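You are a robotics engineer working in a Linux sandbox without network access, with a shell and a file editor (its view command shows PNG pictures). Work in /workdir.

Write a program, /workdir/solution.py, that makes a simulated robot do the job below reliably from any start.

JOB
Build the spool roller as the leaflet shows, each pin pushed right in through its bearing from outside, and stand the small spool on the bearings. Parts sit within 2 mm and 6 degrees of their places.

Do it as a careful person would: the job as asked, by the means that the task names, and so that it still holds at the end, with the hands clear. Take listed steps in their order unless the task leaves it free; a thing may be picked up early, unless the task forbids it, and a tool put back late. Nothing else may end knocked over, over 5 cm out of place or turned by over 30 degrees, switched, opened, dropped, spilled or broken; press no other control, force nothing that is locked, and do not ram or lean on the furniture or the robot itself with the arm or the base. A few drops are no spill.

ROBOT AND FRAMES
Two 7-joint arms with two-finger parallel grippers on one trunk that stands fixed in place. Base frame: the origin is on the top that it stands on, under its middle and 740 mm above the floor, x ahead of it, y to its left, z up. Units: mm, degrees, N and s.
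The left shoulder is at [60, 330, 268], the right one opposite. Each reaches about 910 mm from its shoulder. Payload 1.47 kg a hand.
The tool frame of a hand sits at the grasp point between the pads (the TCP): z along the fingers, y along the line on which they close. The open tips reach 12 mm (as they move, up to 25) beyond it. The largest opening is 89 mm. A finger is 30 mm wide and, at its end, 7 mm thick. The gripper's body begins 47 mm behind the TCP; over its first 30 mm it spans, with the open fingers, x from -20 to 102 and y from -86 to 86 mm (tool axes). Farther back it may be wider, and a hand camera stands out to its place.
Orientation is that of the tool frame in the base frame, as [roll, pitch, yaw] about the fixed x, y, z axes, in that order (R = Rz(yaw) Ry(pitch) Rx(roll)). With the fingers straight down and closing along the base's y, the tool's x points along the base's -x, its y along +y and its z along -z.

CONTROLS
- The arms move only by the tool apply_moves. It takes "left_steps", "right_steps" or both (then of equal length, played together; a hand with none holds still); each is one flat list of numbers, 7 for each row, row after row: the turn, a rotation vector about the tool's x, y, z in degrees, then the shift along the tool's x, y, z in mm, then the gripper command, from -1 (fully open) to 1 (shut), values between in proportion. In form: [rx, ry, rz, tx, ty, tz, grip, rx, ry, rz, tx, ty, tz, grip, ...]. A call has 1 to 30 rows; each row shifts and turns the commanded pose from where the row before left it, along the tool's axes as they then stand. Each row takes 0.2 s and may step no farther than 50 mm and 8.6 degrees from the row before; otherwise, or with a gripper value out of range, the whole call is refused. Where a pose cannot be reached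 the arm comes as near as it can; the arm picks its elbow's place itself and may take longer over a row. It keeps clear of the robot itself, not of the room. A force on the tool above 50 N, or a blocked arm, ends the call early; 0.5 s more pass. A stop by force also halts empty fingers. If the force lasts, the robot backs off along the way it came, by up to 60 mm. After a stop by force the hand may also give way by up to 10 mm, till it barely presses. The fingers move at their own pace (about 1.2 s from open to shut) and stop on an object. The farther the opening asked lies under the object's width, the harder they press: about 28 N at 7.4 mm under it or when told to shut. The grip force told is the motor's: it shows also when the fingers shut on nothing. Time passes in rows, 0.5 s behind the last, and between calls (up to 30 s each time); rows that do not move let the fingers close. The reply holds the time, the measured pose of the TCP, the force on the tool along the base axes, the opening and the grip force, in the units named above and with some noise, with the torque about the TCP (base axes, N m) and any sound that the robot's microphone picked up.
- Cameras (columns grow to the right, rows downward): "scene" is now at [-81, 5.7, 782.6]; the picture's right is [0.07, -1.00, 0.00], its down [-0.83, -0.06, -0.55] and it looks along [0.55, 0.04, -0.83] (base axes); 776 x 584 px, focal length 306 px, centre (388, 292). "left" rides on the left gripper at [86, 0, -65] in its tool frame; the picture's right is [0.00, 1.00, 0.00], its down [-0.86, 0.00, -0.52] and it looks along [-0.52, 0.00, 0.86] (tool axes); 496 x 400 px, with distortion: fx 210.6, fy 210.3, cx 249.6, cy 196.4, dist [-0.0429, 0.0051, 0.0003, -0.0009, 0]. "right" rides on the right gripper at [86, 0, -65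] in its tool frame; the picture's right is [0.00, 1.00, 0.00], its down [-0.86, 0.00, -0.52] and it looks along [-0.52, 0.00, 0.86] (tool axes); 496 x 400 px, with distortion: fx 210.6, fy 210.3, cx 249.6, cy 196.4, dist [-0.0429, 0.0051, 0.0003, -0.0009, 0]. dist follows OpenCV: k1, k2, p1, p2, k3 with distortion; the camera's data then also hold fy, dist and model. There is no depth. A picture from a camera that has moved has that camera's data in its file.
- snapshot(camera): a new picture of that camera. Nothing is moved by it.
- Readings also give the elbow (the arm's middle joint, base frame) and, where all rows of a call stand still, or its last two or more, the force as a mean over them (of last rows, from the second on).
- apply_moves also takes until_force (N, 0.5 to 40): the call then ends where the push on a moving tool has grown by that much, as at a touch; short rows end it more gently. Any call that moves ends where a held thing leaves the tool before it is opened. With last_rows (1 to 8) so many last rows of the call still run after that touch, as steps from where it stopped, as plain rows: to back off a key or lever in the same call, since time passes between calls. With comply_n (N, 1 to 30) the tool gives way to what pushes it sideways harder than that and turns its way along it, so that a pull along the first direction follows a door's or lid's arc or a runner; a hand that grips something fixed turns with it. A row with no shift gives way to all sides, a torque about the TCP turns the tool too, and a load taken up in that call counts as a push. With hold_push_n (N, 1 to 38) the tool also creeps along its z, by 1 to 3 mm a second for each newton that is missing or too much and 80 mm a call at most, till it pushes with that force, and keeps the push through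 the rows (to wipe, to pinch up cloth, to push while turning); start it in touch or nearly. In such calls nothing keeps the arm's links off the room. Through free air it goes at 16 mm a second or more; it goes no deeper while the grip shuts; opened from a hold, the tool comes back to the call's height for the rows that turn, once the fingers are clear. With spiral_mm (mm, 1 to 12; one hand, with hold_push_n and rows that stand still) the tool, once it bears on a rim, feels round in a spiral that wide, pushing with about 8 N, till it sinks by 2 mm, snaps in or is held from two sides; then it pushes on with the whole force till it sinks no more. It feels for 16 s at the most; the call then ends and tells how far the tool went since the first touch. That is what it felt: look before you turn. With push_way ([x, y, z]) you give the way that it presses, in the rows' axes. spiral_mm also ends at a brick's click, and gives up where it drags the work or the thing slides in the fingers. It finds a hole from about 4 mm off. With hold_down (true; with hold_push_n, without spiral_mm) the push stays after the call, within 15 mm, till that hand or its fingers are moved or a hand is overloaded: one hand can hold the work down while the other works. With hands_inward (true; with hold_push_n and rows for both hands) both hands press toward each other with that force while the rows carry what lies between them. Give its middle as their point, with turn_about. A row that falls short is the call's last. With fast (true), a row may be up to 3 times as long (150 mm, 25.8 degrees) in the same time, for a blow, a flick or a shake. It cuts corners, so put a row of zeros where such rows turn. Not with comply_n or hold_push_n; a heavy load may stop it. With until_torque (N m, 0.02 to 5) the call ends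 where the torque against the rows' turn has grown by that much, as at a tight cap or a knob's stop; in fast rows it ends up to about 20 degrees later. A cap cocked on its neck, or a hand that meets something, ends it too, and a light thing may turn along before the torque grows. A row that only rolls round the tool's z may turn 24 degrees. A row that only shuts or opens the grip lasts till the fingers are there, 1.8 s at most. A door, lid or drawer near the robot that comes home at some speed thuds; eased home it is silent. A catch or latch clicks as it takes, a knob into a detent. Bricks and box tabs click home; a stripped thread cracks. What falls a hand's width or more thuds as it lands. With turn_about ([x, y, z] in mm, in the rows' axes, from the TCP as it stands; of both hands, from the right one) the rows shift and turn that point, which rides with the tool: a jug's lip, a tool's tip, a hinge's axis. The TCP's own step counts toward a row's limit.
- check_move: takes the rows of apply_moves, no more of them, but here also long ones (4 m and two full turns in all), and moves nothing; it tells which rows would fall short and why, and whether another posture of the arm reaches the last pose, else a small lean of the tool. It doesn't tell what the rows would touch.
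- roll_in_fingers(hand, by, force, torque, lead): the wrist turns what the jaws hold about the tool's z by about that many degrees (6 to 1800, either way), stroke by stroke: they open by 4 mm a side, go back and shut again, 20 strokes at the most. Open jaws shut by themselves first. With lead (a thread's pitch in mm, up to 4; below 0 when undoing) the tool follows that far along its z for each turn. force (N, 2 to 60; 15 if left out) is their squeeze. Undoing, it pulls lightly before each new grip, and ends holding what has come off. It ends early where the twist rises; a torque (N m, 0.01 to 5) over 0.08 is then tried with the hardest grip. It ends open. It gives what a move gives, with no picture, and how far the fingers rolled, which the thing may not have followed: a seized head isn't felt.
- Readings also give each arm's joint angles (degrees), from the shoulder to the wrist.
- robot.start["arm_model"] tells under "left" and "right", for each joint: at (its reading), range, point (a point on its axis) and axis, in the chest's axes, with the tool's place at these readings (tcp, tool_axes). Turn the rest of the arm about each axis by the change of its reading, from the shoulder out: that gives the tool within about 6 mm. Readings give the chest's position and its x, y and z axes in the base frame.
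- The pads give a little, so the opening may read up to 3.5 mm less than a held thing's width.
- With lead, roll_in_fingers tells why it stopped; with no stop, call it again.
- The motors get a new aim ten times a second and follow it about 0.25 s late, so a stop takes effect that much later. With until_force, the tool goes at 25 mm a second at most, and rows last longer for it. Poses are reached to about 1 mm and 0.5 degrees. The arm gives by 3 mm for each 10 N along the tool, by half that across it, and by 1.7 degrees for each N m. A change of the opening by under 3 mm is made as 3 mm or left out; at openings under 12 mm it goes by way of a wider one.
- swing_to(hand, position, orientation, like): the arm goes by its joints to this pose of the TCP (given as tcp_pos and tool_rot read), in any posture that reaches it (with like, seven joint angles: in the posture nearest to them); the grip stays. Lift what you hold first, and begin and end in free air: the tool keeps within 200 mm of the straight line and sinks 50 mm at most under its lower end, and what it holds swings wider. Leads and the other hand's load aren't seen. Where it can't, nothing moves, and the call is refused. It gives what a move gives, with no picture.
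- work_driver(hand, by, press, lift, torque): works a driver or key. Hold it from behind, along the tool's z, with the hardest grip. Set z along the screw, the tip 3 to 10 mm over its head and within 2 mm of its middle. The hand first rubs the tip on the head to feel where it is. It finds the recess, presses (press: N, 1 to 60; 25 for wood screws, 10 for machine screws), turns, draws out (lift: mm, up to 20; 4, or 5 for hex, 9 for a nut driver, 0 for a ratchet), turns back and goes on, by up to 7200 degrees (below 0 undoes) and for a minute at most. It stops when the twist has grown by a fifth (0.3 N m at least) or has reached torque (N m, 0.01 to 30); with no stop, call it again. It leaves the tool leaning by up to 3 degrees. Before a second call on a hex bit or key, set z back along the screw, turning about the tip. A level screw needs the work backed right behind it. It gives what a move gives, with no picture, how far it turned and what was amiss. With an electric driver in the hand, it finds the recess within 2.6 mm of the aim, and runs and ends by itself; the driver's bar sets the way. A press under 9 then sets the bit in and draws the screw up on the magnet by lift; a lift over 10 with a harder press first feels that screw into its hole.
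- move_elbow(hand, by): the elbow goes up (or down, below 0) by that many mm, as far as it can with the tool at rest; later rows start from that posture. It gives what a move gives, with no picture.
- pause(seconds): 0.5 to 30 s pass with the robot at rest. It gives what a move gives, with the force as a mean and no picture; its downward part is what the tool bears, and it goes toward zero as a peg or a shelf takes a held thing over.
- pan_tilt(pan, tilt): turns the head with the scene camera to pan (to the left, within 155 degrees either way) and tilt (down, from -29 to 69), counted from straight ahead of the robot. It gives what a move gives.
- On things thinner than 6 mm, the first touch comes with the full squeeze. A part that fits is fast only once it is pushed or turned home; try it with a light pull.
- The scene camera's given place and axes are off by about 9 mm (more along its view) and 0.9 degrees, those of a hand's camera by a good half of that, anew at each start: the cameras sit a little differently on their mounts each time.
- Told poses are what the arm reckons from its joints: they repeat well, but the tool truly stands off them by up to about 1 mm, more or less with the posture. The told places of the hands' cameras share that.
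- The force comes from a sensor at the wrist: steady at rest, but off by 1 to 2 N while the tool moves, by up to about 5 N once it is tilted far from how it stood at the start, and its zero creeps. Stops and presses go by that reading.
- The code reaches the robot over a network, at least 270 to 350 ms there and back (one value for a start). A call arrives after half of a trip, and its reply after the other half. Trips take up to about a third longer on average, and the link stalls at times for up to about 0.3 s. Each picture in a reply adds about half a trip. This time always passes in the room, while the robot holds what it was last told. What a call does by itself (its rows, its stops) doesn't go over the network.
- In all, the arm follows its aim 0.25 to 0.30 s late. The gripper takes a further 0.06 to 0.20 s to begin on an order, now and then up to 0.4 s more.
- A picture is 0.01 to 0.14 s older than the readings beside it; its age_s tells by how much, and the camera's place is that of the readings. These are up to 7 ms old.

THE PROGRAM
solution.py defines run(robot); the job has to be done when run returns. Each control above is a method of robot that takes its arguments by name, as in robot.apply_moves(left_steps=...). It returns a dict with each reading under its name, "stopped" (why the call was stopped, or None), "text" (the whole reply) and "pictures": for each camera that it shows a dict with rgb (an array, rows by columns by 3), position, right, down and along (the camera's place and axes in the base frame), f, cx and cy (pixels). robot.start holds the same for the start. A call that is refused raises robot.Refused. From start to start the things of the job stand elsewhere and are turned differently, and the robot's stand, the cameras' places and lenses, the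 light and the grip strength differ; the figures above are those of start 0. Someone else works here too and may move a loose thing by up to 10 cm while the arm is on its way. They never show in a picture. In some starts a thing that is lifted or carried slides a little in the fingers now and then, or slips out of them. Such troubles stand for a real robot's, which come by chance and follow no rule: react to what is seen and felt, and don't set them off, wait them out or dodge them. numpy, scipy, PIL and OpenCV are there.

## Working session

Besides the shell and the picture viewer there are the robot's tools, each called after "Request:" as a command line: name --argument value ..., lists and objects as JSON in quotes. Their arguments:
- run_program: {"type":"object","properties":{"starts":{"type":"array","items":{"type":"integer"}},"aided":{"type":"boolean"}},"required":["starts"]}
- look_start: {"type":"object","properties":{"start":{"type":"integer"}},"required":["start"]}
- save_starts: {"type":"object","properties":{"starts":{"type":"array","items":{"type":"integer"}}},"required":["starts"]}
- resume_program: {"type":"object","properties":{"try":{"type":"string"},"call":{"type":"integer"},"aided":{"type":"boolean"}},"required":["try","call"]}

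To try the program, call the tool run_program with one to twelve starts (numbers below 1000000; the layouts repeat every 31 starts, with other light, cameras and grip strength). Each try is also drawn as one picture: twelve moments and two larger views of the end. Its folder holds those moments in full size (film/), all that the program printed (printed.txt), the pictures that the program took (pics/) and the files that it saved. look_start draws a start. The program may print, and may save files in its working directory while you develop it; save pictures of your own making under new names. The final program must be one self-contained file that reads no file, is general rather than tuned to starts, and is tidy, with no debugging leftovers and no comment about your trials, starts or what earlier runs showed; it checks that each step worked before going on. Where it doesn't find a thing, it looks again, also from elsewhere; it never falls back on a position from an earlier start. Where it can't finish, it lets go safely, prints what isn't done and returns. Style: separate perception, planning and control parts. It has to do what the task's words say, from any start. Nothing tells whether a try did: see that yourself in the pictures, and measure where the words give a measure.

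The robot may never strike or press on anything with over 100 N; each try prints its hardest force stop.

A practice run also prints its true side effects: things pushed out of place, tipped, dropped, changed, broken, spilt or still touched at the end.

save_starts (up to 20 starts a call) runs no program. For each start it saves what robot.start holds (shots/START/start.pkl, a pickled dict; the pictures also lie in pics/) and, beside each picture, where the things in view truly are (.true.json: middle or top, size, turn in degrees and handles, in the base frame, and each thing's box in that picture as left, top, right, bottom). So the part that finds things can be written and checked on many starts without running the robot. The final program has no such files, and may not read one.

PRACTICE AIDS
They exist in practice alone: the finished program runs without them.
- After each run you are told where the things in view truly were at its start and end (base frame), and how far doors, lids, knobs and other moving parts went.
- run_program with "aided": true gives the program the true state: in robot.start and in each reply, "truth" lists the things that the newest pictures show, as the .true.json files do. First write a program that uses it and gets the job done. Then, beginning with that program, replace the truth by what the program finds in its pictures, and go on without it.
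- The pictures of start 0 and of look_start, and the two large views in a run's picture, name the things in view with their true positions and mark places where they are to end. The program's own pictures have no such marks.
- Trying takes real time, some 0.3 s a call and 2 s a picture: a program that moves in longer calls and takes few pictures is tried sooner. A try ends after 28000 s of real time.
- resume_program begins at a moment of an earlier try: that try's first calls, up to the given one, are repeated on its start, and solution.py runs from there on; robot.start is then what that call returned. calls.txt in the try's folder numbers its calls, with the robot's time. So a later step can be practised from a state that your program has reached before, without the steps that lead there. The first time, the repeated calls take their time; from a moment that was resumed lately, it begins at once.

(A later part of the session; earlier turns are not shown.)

```bash
cd /workdir && cat src/g_job.py
```

```text
# ======================================================================================
# The job
# ======================================================================================

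PIN_HOME = 1.2          # a pin that stands out less than this is right in
PIN_STARTED = 18.5      # one that stands out less than this is well into the outer cheek
FORCE_LIMIT = 50.0      # the force at which the robot stops itself


class Job:
    """Looks at the roller, does the first step that is still open, and looks again."""

    def __init__(self, robot):
        self.link, self.bench = Link(robot), Bench()
        self.planner = Planner(robot.start, self.bench)
        self.pilot = Pilot(self.link, self.planner)
        self.arms = self.pilot.arms
        self.built = self.done = False
        self.tries = Counter()
        self.fumbled = []    # tool poses at which a stray part was not caught

    def run(self):
        self.bench.survey(Picture(self.link.reply['pictures']['scene']), ['leaflet'])
        self.bench.unsure.add('leaflet')
        try:
            self.work()
        except Stuck as stuck:
            print(f'Not done: {stuck}. {len(self.empty_forks())} bearings, '
                  f'{len(FORKS) - len(self.bench.pins) + len(self.proud_pins())} pins and the spool are not in place.')
        for arm in sorted(self.arms.values(), key=lambda hand: hand.load is None):
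            self.clear_hand(arm)

    def work(self):
        shaken = False
        while not self.done:
            try:
                if shaken:
                    self.recover()
                shaken = False
                self.allow(50, 'the steps lead nowhere')
                self.next_step()
            except Setback as setback:
                print(f'Setback: {setback}.')
                self.allow(20, 'too much went wrong')
                if isinstance(setback, NoWay):
                    self.bench.unsure.update(('leaflet', 'base'))
                shaken = True

    def allow(self, most, reason):
        """Counts a try, and gives up for this reason after so many."""
        self.tries[reason] += 1
        if self.tries[reason] > most:
            raise Stuck(reason)

    def empty_forks(self):
        return [fork for fork in FORKS if fork not in self.bench.bearings]

    def proud_pins(self):
        return [fork for fork, standout in self.bench.pins.items() if standout > PIN_HOME]

    def next_step(self):
        if self.bench.unsure:
            self.survey()
        for arm in self.arms.values():
            if arm.mount is None:
                self.pilot.calibrate(arm)
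        if self.holder() and self.holder().makeshift:
            self.put_down(self.holder())
        if self.built:
            return self.stand_spool()
        self.inspect()
        empty, proud = self.empty_forks(), self.proud_pins()
        if not empty and not proud and len(self.bench.pins) == len(FORKS):
            self.built = True
        elif self.set_base():
            pass
        elif empty:
            self.fit_bearing(empty[0])
        elif proud:
            self.press_again(proud[0])
        else:
            self.fit_next_pin()

    def recover(self):
        """Notes what has left the fingers, and brings low hands up out of the work."""
        self.link.call('pause', seconds=2)
        for arm in self.arms.values():
            if arm.lost_load:
                if is_spool(arm.load):
                    self.bench.unsure.update(('spool', 'base'))
                self.bench.lost_at = arm.pose[:3, 3]
                arm.release(40)
            if arm.pose[2, 3] < 90:
                arm.lift(90 - arm.pose[2, 3], step=10)

    def clear_hand(self, arm):
        """Puts down what a hand still holds, and takes it well away from the work."""
        for _ in range(3):
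            try:
                self.recover()
                if arm.load is not None:
                    self.put_down(arm)
                return self.pilot.park(arm)
            except Setback as setback:
                print(f'Setback: {setback}.')

    # Looking --------------------------------------------------------------------------

    def overviews(self):
        """Pictures of the table: from the scene camera with the arms out of its view, then from the raised hands."""
        for arm in self.arms.values():
            self.pilot.park(arm)
        for pan, tilt in (0, 55), (20, 50), (-20, 50), (0, 40):
            self.link.call('pan_tilt', pan=pan, tilt=tilt)
            yield Picture(self.link.snapshot('scene'))
        for arm, (x, y) in itertools.product(self.arms.values(), ((480, 250), (600, 60))):
            with suppress(NoWay):
                above = shift(x, OWN_SIDE[arm.side] * y, PARK_HEIGHT) @ FINGERS_DOWN
                self.pilot.go(self.pilot.alone(arm), [[pose] for pose in both_ways(above)], arm.opening)
                yield arm.look()

    def survey(self, names=()):
        """Finds the named things and all missing ones; one that does not show is taken to be where it was seen."""
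        self.bench.unsure.update(names)
        for picture in self.overviews():
            self.bench.survey(picture, self.bench.missing())
            if not self.bench.unsure:
                return
        missing = ' and the '.join(self.bench.missing())
        self.allow(2, f'the {missing} could not be found')
        if all(getattr(self.bench, name) is not None for name in self.bench.unsure):
            self.bench.unsure.clear()
        raise Setback(f'no camera shows the {missing}')

    def view_base(self, arm, yaws):
        """A picture of the base from above, with the hand at one of these angles to it."""
        bench = self.bench
        for _ in range(4):
            thought = bench.base
            self.pilot.go(arm, [[view_pose(thought[:2, 3], heading(thought) + yaw, 115)] for yaw in yaws], arm.opening)
            picture = arm.look()
            surprise = bench.see_base(picture)
            if surprise is None:
                self.survey()
                continue
            if bench.correction is None:
                bench.correct((bench.base - thought)[:2, 3] * (apart(bench.base, thought) < 35))
            if surprise < 20:
                return picture
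        raise Setback('the base is not seen well')

    def inspect(self):
        """Reads off which parts are in the base; looks from its other end as well where one seems to be gone."""
        bench, arm = self.bench, self.pilot.alone(self.holder() or self.arms['right'])
        picture = self.view_base(arm, (0, 180))
        bench.see_forks([picture])
        accounted = len(bench.placed(BEARINGS)) + len(bench.placed(PINS)) + (arm.load is not None)
        if 0 < accounted < 2 * len(FORKS):
            base, opposite = bench.base, heading(arm.pose) - heading(bench.base) + 180
            with suppress(NoWay):
                second = self.view_base(arm, opposite + np.array([0, 25, -25]))
                bench.see_forks([picture, second] if apart(base, bench.base) < 3 else [second])

    def check_base(self, arm, allowance):
        """Measures the base from where the hand is; gives the picture."""
        picture = arm.look()
        surprise = self.bench.see_base(picture)
        if surprise is None or surprise > allowance:
            raise Setback('the base is not where it was')
        return picture

    def view_tray(self):
        """Looks at the whole tray from the pins' side, and reads off which parts are on it."""
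        arm, bench = self.pilot.alone(self.arms['right']), self.bench
        for _ in range(3):
            thought = bench.tray
            self.pilot.go(arm, [[thought @ upright(0, -10, -90, 200) @ FINGERS_DOWN]], arm.opening)
            picture = arm.look()
            tray = TRAY_KIND.locate(picture, thought, [(LEAFLET, bench.leaflet)])
            if tray is None:
                self.survey(['tray'])
                continue
            bench.tray = upright(*tray[:2, 3], heading(tray))
            if apart(tray, thought) < 30:
                return bench.see_stock(picture)
        raise Setback('the tray is not seen well')

    def look_from(self, choices):
        """One hand's pictures, one from each choice of tool poses to which it finds a way over the table."""
        choices = [[[pose] for pose in poses if self.bench.inside_table([(pose @ CAMERA_MOUNT)[:3, 3]])[0] > 0]
                   for poses in choices]
        if not any(choices):
            return []
        side, merit = self.planner.best_side(sum(choices, []), SEARCH_OPENING, self.pilot.busy_first())
        pictures = []
        for paths in filter(None, choices) if merit > 0 else ():
            arm = self.pilot.alone(self.arms[side])
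            arm.set_opening(SEARCH_OPENING)
            with suppress(NoWay):
                self.pilot.go(arm, paths, SEARCH_OPENING)
                pictures.append(arm.look())
        return pictures

    def find_stray(self, part):
        """Searches the table outward from where a part was lost, looking round the likeliest place after each view."""
        bench, suspects = self.bench, []
        visited = np.zeros((0, 3))

        def promise(suspect):
            return suspect[0] - 0.16 * (norm(visited - suspect[1], axis=1) < 12).sum()

        for count, lookout in enumerate(self.planner.lookouts(bench.tray[:3, 3] if bench.lost_at is None
                                                              else bench.lost_at)):
            yaw = 100 * (count + self.tries[f'a {part.name} is lost'])
            for picture in self.look_from([[view_pose(lookout, yaw + way, 150) for way in (0, 180, 90, -90)]]):
                suspects += bench.suspects(part, picture)
            suspects = [suspect for suspect in suspects if promise(suspect) > 0.25]
            LOG('suspects', np.array([[fit[0], *fit[1]] for fit in suspects]))
            if suspects:
                _, place = max(suspects, key=promise)
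                pictures = self.look_from([[slant_view(place, yaw + third + aside) for aside in (0, 25, -25, 50, -50)]
                                           for third in (0, 120, 240)])
                state = part.measure(pictures, place, bench) if len(pictures) > 1 else None
                if state is not None:
                    bench.lost_at = state[:3]
                    return state
                visited = np.vstack([visited, place])
        self.allow(1, f'a {part.name} is lost')
        raise Setback(f'a {part.name} is not found')

    # Gripping -------------------------------------------------------------------------

    def holder(self):
        return next((arm for arm in self.arms.values() if arm.load is not None), None)

    @staticmethod
    def grasp(arm, hold, name):
        """Comes down on a thing with open fingers and shuts them on it; gives its pose in the tool frame."""
        tool, wide = hold.place @ hold.grip, arm.opening
        if not arm.steer(tool, step=5, until_force=4):
            if apart(arm.pose, tool) > 3:
                raise Setback(f'the fingers met something on their way to the {name}')
            arm.move(shift(z=arm.pose[2, 3] - arm.aim[2, 3] + 0.7) @ arm.aim)
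        arm.set_opening(0)
        LOG('grasp', inv(tool) @ arm.pose, arm.opening, arm.reading('ft_force'))
        if not hold.width - 3 < arm.opening < hold.width + 1.5:
            found = arm.opening
            arm.set_opening(wide)
            raise Setback(f'the fingers shut to {found:.0f} mm on the {name}')
        arm.taken_at, arm.makeshift, held = arm.pose, not hold.fits, inv(hold.grip)
        held[[0, 2], 3] = (inv(arm.pose) @ hold.place)[[0, 2], 3]
        return held

    def put_down(self, arm):
        """Puts the spool back where it stood; sets a fallen one, or a small part, on an open place of the table."""
        goals, among, spool = [arm.taken_at], None, is_spool(arm.load)
        if not (spool and stands(arm.taken_at @ arm.load[1])):
            goals = self.planner.places_to_lay(arm.side, arm.taken_at, arm.load)
            among = self.planner.obstacles(not spool) + [column(*self.bench.base[:2, 3], BASE_SWEEP, TAB_TOP)]
        paths = [[shift(z=60) @ goal, goal, goal @ shift(z=-60) if spool else shift(z=60) @ goal] for goal in goals]
        _, goal, away = paths[self.pilot.go(self.pilot.alone(arm), paths, arm.opening, among)]
        if arm.move(shift(z=14) @ goal, step=8, until_force=3):
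            arm.steer(shift(z=0.3) @ goal, step=2.5, until_force=3)
        self.bench.lost_at = (goal @ arm.load[1])[:3, 3]
        if spool:
            self.bench.spool = goal @ arm.load[1]
        arm.release(arm.opening + 12)
        arm.move(away @ inv(goal) @ arm.aim, step=15)

    def nudge(self, part, state):
        """Pushes a part out of a tight spot with the shut fingers, where they have room for that."""
        stroke = self.planner.pick_stroke(part.shape, part.pose(state))
        if stroke is None:
            return
        paths = [[shift(z=50) @ start, start, end] for start, end in zip(*map(both_ways, stroke))]
        arm = self.pilot.alone(self.arms[self.planner.best_side(paths, 0, self.pilot.busy_first())[0]])
        _, start, end = paths[self.pilot.go(arm, paths, arm.opening)]
        arm.set_opening(0)
        if arm.move(shift(z=22) @ start, step=10, until_force=4) and arm.steer(start, step=4, until_force=3):
            arm.steer(end, step=4, until_force=5)
            self.bench.lost_at = state[:3] + (arm.pose - start)[:3, 3]
        arm.lift(50, step=10)

    def fetch_stray(self, part, holds, wanted):
        """Finds and takes a part that has left its place; one that lies awkwardly is first laid down elsewhere."""
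        for _ in range(3):
            state = self.find_stray(part)
            bonuses = {side: 12 * (side in wanted) - 3 * k for k, side in enumerate(self.pilot.busy_first())}
            pick = self.planner.pick_hold(holds(part.pose(state)), bonuses, self.fumbled)
            if pick is None:
                self.allow(4, f'a {part.name} lies where the fingers cannot get at it')
                self.nudge(part, state)
                raise Setback(f'the fingers had no room at the {part.name}')
            side, hold, opening = pick
            arm, tool = self.pilot.alone(self.arms[side]), hold.place @ hold.grip
            self.fumbled.append(tool)
            self.pilot.go(arm, [[shift(z=50) @ tool, tool]], opening)
            arm.set_opening(opening)
            arm.move(shift(z=22) @ tool, step=10, until_force=5)
            closer, support = part.refine([arm.look()], state, (1, 1, 0, 0, 0), [(BASE, self.bench.base)])
            LOG('closer', support, closer - state)
            if support > 0.5:
                hold = hold._replace(place=shift(*(closer - state)[:3]) @ hold.place)
            arm.load = part.shape, self.grasp(arm, hold, part.name)
            self.fumbled.pop()
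            arm.lift(60, step=12)
            if hold.fits:
                return arm
            self.put_down(arm)
< truncated lines 312-374 >
...      if len(self.bench.placed(BEARINGS)) < len(FORKS):
            return self.fetch_stray(BEARINGS, bearing_holds, OWN_SIDE)
        with self.taking(BEARINGS, min(self.bench.stock[BEARINGS])) as rough:
            paths = [[shift(z=height) @ place @ BEARING_GRIP for height in (50, 0)] for place in both_ways(rough)]
            arm = self.pilot.alone(self.arms[self.planner.best_side(paths, 22)[0]])
            rough = both_ways(rough)[self.pilot.go(arm, paths, 22)]
            arm.set_opening(22)
            arm.move(shift(z=22) @ rough @ BEARING_GRIP, step=10, until_force=5)
            bearing = measure_pocketed_bearing(arm.look(), rough)
            if bearing is None:
                raise Setback('the bearing is not where it was')
            arm.load = BEARING, self.grasp(arm, Hold(bearing, BEARING_GRIP, BEARING_WIDTH), 'bearing')
        arm.lift(55, step=12)
        return arm

    def fit_bearing(self, fork):
        """Lowers a bearing into a fork's slot as far as the fingers allow, and lets it drop onto its seat."""
        arm, bench = self.holder() or self.fetch_bearing(), self.bench
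        grip, entry = inv(arm.load[1]), CHEEK_TOP + BEARING_RADIUS - AXLE_Z
        stride, least_depth = (0.8, 1.5) if arm.opening > 2 * BEARING_WIDTH else (0.5, 6)

        def over(height, aside=0.0):
            return bench.base @ seat @ shift(0, aside, height) @ grip

        seats = both_ways(bearing_seat(fork))[::-fork[0]]
        paths = [[shift(z=height) @ bench.base @ seat @ grip for height in (50, 5)] for seat in seats]
        seat = seats[self.pilot.go(arm, paths, arm.opening)]
        self.check_base(arm, 10)
        for aside in stride * np.array([0, 1, -1, 2, -2, 3, -3]):
            arm.steer(over(entry + 9), step=10, until_force=4)
            self.check_base(arm, 6)
            arm.steer(over(entry + 5, aside), step=2, until_force=4)
            arm.steer(over(entry + 1.5, aside), step=2, until_force=4)
            arm.steer(over(3, aside), step=2.5, until_force=3)
            LOG('bearing in', aside, inv(bench.base @ seat) @ arm.pose @ inv(grip))
            if arm.pose[2, 3] < over(entry - least_depth)[2, 3]:
                break
        else:
            arm.makeshift = True
            raise Setback('the bearing does not go into its slot')
        arm.move(shift(z=arm.pose[2, 3] - arm.aim[2, 3] + 0.7) @ arm.aim)
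        bench.lost_at = over(0)[:3, 3]
        arm.release(arm.opening + 7)
        arm.lift(40)

    # The pins -------------------------------------------------------------------------

    def fit_next_pin(self):
        """Has a hand fit a pin on its own side of the base, or turns the base round where none can."""
        bench = self.bench
        vacant = {side: [fork for fork in FORKS if fork[1] == OWN_SIDE[side] and fork not in bench.pins]
                  for side in OWN_SIDE}
        arm = self.holder() or self.fetch_pin([side for side in vacant if vacant[side]])
        if arm is None or not vacant[arm.side]:
            self.move_base(bench.base, (180, -180))
        else:
            self.fit_pin(arm, vacant[arm.side][0])

    def fetch_pin(self, wanted):
        """Takes a pin, a stray one first; gives the arm that holds it, or None where no wanted arm gets at one."""
        self.view_tray()
        if len(self.bench.placed(PINS)) < len(FORKS):
            return self.fetch_stray(PINS, pin_holds, wanted)
        side, index = self.planner.pick_pin(self.bench.stock[PINS], wanted)
        if side not in wanted:
            return None
        arm = self.pilot.alone(self.arms[side])
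        with self.taking(PINS, index) as rough:
            self.pilot.go(arm, [[shift(z=height) @ rough @ PIN_GRIP for height in (65, 0)]], 30)
            arm.set_opening(30)
            arm.move(shift(z=24) @ rough @ PIN_GRIP, step=10, until_force=5)
            pin = racked_pin(arm.look(), rough)
            if pin is None:
                raise Setback('the pin is not where it was')
            arm.load = PIN, self.grasp(arm, Hold(pin, PIN_GRIP, HEAD_WIDTH), 'pin')
        arm.lift(70, step=12)
        return arm

    def fit_pin(self, arm, fork):
        """Starts the held pin in its hole, takes the fingers behind its head and presses it home."""
        ready = self.bench.base @ pin_seat(fork) @ shift(-32) @ inv(arm.load[1])
        self.pilot.go(arm, [[shift(z=50) @ ready, ready]], 30)
        self.check_base(arm, 10)
        with self.backed(arm, fork) as standout:
            to_go = self.start_pin(arm, fork, standout)
            pin = arm.aim @ arm.load[1]
            self.bench.lost_at = pin[:3, 3]
            arm.release(26)
            arm.move(pin @ shift(-19) @ PIN_GRIP, step=8)
            arm.set_opening(0)
            self.press_pin(arm, fork, standout, max(to_go, 13), 25)

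    def press_again(self, fork):
        self.allow(8, 'a pin does not go right in')
        if self.holder():
            self.put_down(self.holder())
        arm = self.pilot.alone(self.arms['left' if fork[1] == OWN_SIDE['left'] else 'right'])
        to_go = self.bench.pins[fork]
        ready = press_pose(self.bench.base, fork, HEAD_LENGTH + to_go + 6, PRESS_LEAN)
        self.pilot.go(arm, [[shift(z=50) @ ready, ready]], arm.opening)
        arm.set_opening(0)
        self.check_base(arm, 10)
        with self.backed(arm, fork) as standout:
            if not arm.move(ready, step=8, until_force=4):
                raise Setback('the fingers met something behind the pin')
            self.press_pin(arm, fork, standout, to_go, 44)

    @contextmanager
    def backed(self, arm, fork):
        """Has the other hand back the base in line with a fork's pin; both hands draw back afterwards.

        Yields a function that tells, from both hands' poses, how far a point stands out of the fork."""
        bench, helper, opposite = self.bench, self.pilot.other(arm), (fork[0], -fork[1])
        head = HEAD_LENGTH + max(bench.pins[opposite], 0) if opposite in bench.pins else 0
        ready, against = (press_pose(bench.base, opposite, head + gap, BACKING_LEAN) for gap in (6, -0.5))
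        outward = bench.base[:3, 1] * fork[1]
        self.pilot.go(helper, [[shift(z=50) @ ready, ready]], helper.opening)
        helper.set_opening(0)
        if not helper.move(ready, step=8, until_force=4):
            raise Setback('the backing fingers met something')
        helper.steer(against, step=2)

        def standout(point):
            return (point - helper.pose @ PRESS_EDGE)[:3, 3] @ outward - 2 * FORK_FACE_Y - head

        try:
            yield standout
        finally:
            if arm.load is not None and standout(arm.pose @ arm.load[1]) < PIN_STARTED:
                arm.release(26)
            back = {arm: 30 if arm.load is not None and arm.pose[2, 3] < 70 else 7, helper: -7}
            move_together({hand: shift(*outward * way) @ hand.pose for hand, way in back.items()}, 8)
            move_together({hand: shift(z=55) @ hand.aim for hand in back}, 4)

    def start_pin(self, arm, fork, standout):
        """Feeds the pin through the outer cheek until it meets the tight fit; tells how far it has still to go."""
        def at(to_go, aside=0.0, up=0.0):
            return self.bench.base @ pin_seat(fork) @ shift(-to_go, aside, up + 0.6) @ inv(arm.load[1])

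        if not arm.move(at(32), step=8, until_force=4):
            raise Setback('the pin met something beside the base')
        for aside, up in (0, 0), (0, 1.4), (0, -1.6), (1.5, 0), (-1.5, 0):
            arm.load = PIN, measure_held_pin(self.check_base(arm, 8), arm.load[1])
            arm.steer(at(28.5, aside, up), step=2)
            arm.steer(at(25.5, aside, up), step=2)
            arm.steer(at(4, aside, up), step=2.5, until_force=5)
            LOG('pin in', aside, up, standout(arm.pose @ arm.load[1]), inv(at(0)) @ arm.pose,
                self.bench.base[:3, :3].T @ arm.reading('ft_force'))
            if standout(arm.pose @ arm.load[1]) < PIN_STARTED:
                arm.move(shift(*(arm.pose - arm.aim)[:3, 3]) @ arm.aim @ shift(2))
                return standout(arm.pose @ arm.load[1])
            arm.move(at(32), step=5)
        arm.makeshift = True
        raise Setback('the pin does not go into its hole')

    def press_pin(self, arm, fork, standout, to_go, least_force):
        """Both hands close in along the pin, each kept on its line, until it is home or the robot stops them."""
        base, helper, before = self.bench.base, self.pilot.other(arm), np.inf
        arm.move(press_pose(base, fork, HEAD_LENGTH + to_go + 4, PRESS_LEAN), step=5, until_force=6)
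        for _ in range(40):
            force = max(norm(hand.reading('ft_force')) for hand in (arm, helper))
            left_over = standout(arm.pose @ PRESS_EDGE) - HEAD_LENGTH
            LOG('press', force, left_over, *[(inv(base) @ hand.pose @ PRESS_EDGE)[:3, 3].round(1) for hand in (arm, helper)], *[(base[:3, :3].T @ hand.reading('ft_force')).round() for hand in (arm, helper)])
            if left_over < -6:
                raise Setback('the fingers are not on the pin')
            if force > least_force and before - 0.4 < left_over < -0.3:
                return
            before, stride, goals = left_over, np.clip(0.2 * (FORCE_LIMIT - force) - 0.3, 0.8, 3), {}
            for hand, side in (arm, fork[1]), (helper, -fork[1]):
                x, _, z = (inv(base) @ hand.pose @ PRESS_EDGE)[:3, 3]
                rise = 0.7 * (AXLE_Z - z) + 0.15 * hand.reading('ft_force')[2]
                goals[hand] = shift(*base[:3, :3] @ (0.5 * (fork[0] * FORK_X - x), -side * stride, rise)) @ hand.aim
            if not move_together(goals, 1):
                return

    # The spool ------------------------------------------------------------------------

    def raise_spool(self):
        """Looks how a spool that has left its place lies; where it has fallen over, stands it up on the table."""
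        bench, among = self.bench, self.planner.obstacles(spool=False)
        self.allow(4, 'the spool cannot be stood up again')
        yaw = 70 * self.tries['the spool cannot be stood up again']
        pictures = self.look_from([[view_pose(bench.spool[:2, 3], yaw + way + aside, 190) for aside in (0, 40, -40)]
                                   for way in (0, 180)])
        spool = measure_fallen_spool(pictures, bench.spool) if pictures else None
        if spool is None:
            bench.unsure.add('spool')
            raise Setback('the spool is not seen well')
        bench.spool = spool
        if stands(spool):
            return
        pick = self.planner.pick_hold(hub_holds(spool), dict(zip(self.pilot.busy_first(), (3, 0))), [], among)
        if pick is None:
            raise Setback('the fingers have no room at the spool')
        side, hold, opening = pick
        arm, tool = self.pilot.alone(self.arms[side]), hold.place @ hold.grip
        self.pilot.go(arm, [[tool @ shift(z=-60), tool]], opening, among)
        arm.set_opening(opening)
        arm.load = SPOOL, self.grasp(arm, hold, 'spool')
        arm.lift(90, step=10)
        self.put_down(arm)

    def fetch_spool(self):
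        """Takes the spool by its flanges; gives the arm that holds it."""
        bench, grips, among = self.bench, both_ways(SPOOL_GRIP), self.planner.obstacles(spool=False)
        for _ in range(4):
            if not stands(bench.spool):
                self.raise_spool()
            thought = bench.spool
            paths = [[shift(z=height) @ thought @ grip for height in (100, 0)] for grip in grips]
            side, _ = self.planner.best_side(paths, FULL_OPENING, self.pilot.busy_first(), among)
            arm = self.pilot.alone(self.arms[side])
            grip = grips[self.pilot.go(arm, paths, FULL_OPENING, among)]
            arm.set_opening(FULL_OPENING)
            spool = SPOOL_KIND.locate(arm.look(), thought, [(LEAFLET, bench.leaflet)])
            if spool is None:
                self.survey(['spool'])
                self.raise_spool()
                continue
            bench.spool = spool
            if apart(spool, thought) < 8 and abs(wrap(heading(spool) - heading(thought))) < 8:
                break
        else:
            raise Setback('the spool is not seen well')
        if not arm.move(shift(z=60) @ spool @ grip, until_force=5):
            raise Setback('the fingers met something above the spool')
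        arm.load = SPOOL, self.grasp(arm, Hold(spool, grip, SPOOL_WIDTH), 'spool')
        arm.lift(max(SPOOL_SEATED_Z + 45 - spool[2, 3], 30), step=10)
        return arm

    def stand_spool(self):
        """Lowers the spool between the tabs onto the bearings, and checks how it stands."""
        self.allow(6, 'the spool does not come to stand on the bearings')
        arm, bench = self.holder() or self.fetch_spool(), self.bench
        near = np.copysign(100, (inv(bench.base) @ arm.pose)[1, 3])
        ways = [(aside, upright(0, 0, angle, SPOOL_SEATED_Z)) for aside in (near, -near) for angle in (0, 180)]
        paths = [[bench.base @ shift(0, y, z) @ seat @ SPOOL_GRIP for y, z in ((aside, 45), (0, 45), (0, 0))]
                 for aside, seat in ways]
        aside, seat = ways[self.pilot.go(self.pilot.alone(arm), paths, arm.opening)]
        picture = self.check_base(arm, 25)
        held = measure_spool(picture, picture.tool @ arm.load[1], held=True)
        if held is None:
            arm.makeshift = True
            raise Setback('the spool does not sit in the fingers as it was taken')
        arm.load = SPOOL, inv(picture.tool) @ held
        seated = bench.base @ seat @ FINGERS_DOWN @ shift(*-arm.load[1][:3, 3])
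        arm.lift((seated - arm.pose)[2, 3] + 45, step=10)
        if not (arm.move(shift(z=45) @ seated, step=15, until_force=5)
                and arm.steer(shift(z=22) @ seated, step=5, until_force=3)):
            raise Setback('the spool met something above the roller')
        arm.steer(shift(z=-5) @ seated, step=2.5, until_force=3)
        LOG('spool down', inv(seated) @ arm.pose, arm.reading('ft_force'))
        if apart(arm.pose, seated) > 4:
            arm.lift(45, step=10)
            raise Setback('the spool does not come down onto the bearings')
        arm.release(70)
        bench.spool = bench.base @ seat
        arm.lift(80, step=15)
        arm.move(shift(*0.7 * aside * bench.base[:3, 1]) @ arm.aim)
        self.check_spool(arm.look(), seat)

    def check_spool(self, picture, seat):
        bench = self.bench
        spool = measure_spool(picture, bench.spool, held=False)
        if spool is None:
            bench.unsure.add('spool')
            raise Setback('the spool is not where it was stood')
        bench.spool = spool
        bench.see_base(picture)
        off = inv(bench.base @ seat) @ spool
        LOG('spool', off)
        if norm(off[:3, 3]) > 2.5 or off[1, 1] < np.cos(np.radians(4)):
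            raise Setback('the spool does not sit right')
        self.done = True


def run(robot):
    Job(robot).run()
```

```bash
cd /workdir && sed -n 310,378p src/g_job.py; echo ------; ls runs/051_start2 | head -30 | tr '\n' ' '; grep -n "press_again" runs/051_start2/log.txt
```

```text
                return arm
            self.put_down(arm)
        raise Setback(f'the {part.name} cannot be taken so that it fits')

    @contextmanager
    def taking(self, part, index):
        """Counts a miss against a part's place on the tray unless the part is taken from it."""
        self.bench.misses[part, index] += 1
        self.bench.lost_at = self.bench.stock[part][index][:3, 3]
        yield self.bench.stock[part][index]
        self.bench.misses[part, index] -= 1
        del self.bench.stock[part][index]

    # The base -------------------------------------------------------------------------

    def set_base(self):
        """Moves the base to where both hands can work on it, unless it is there; tells whether it did."""
        base = self.bench.base
        merit = self.planner.rate_work_poses([base])[0] if abs(heading(base)) < 50 else -np.inf
        if merit > AMPLE_ROOM - 10:
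            return False
        goal, best = self.planner.work_pose(base)
        LOG('work pose', merit, best, goal)
        if merit > best - 8:
            return False
        self.move_base(goal, [wrap(heading(goal) - heading(base), 180)])
        return True

    def move_base(self, goal, twists):
        """Takes the base by its tabs, carries it to the goal's place and turns it there by one of the angles."""
        bench, ways = self.bench, list(itertools.product(twists, both_ways(BASE_GRIP)))

        def path(angle, grip):
            there = upright(*goal[:2, 3], heading(bench.base), bench.base[2, 3] + 2)
            return ([shift(z=55) @ bench.base @ grip, bench.base @ grip]
                    + [there @ turn('z', angle * share) @ grip for share in np.linspace(0, 1, 5)])

        paths = [path(*way) for way in ways]
        free_first = sorted(('right', 'left'), key=lambda side: self.arms[side].load is not None)
        arm = self.pilot.alone(self.arms[self.planner.best_side(paths, 82, free_first)[0]])
        if arm.load is not None:
            self.put_down(arm)
        angle, grip = ways[self.pilot.go(arm, paths, 82)]
        arm.set_opening(82)
        self.check_base(arm, 10)
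        above, _, *stations = path(angle, grip)
        arm.move(above)
        self.grasp(arm, Hold(bench.base, grip, BASE_GRIP_WIDTH), 'base')
        try:
            arm.lift(2)
            for station in stations[::2]:
                if not arm.move(station, step=10, until_force=8):
                    raise Setback('the base met something')
            arm.lift(-2)
        finally:
            bench.base = arm.pose @ inv(grip)
            arm.set_opening(82)
        arm.lift(55)

    # The bearings ---------------------------------------------------------------------

    def fetch_bearing(self):
        """Takes a bearing, a stray one first; gives the arm that holds it."""
        self.view_tray()
        if len(self.bench.placed(BEARINGS)) < len(FORKS):
            return self.fetch_stray(BEARINGS, bearing_holds, OWN_SIDE)
        with self.taking(BEARINGS, min(self.bench.stock[BEARINGS])) as rough:
            paths = [[shift(z=height) @ place @ BEARING_GRIP for height in (50, 0)] for place in both_ways(rough)]
            arm = self.pilot.alone(self.arms[self.planner.best_side(paths, 22)[0]])
------
calls.txt film film.png log.txt p001.pkl p002.pkl p003.pkl p004.pkl p005.pkl p006.pkl p007.pkl p008.pkl p009.pkl p010.pkl p011.pkl p012.pkl p013.pkl p014.pkl p015.pkl p016.pkl p017.pkl p018.pkl p019.pkl p020.pkl p021.pkl p022.pkl p023.pkl p024.pkl p025.pkl p026.pkl 512:== press_again [(-1, 1)] t 836.7 call 460
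```

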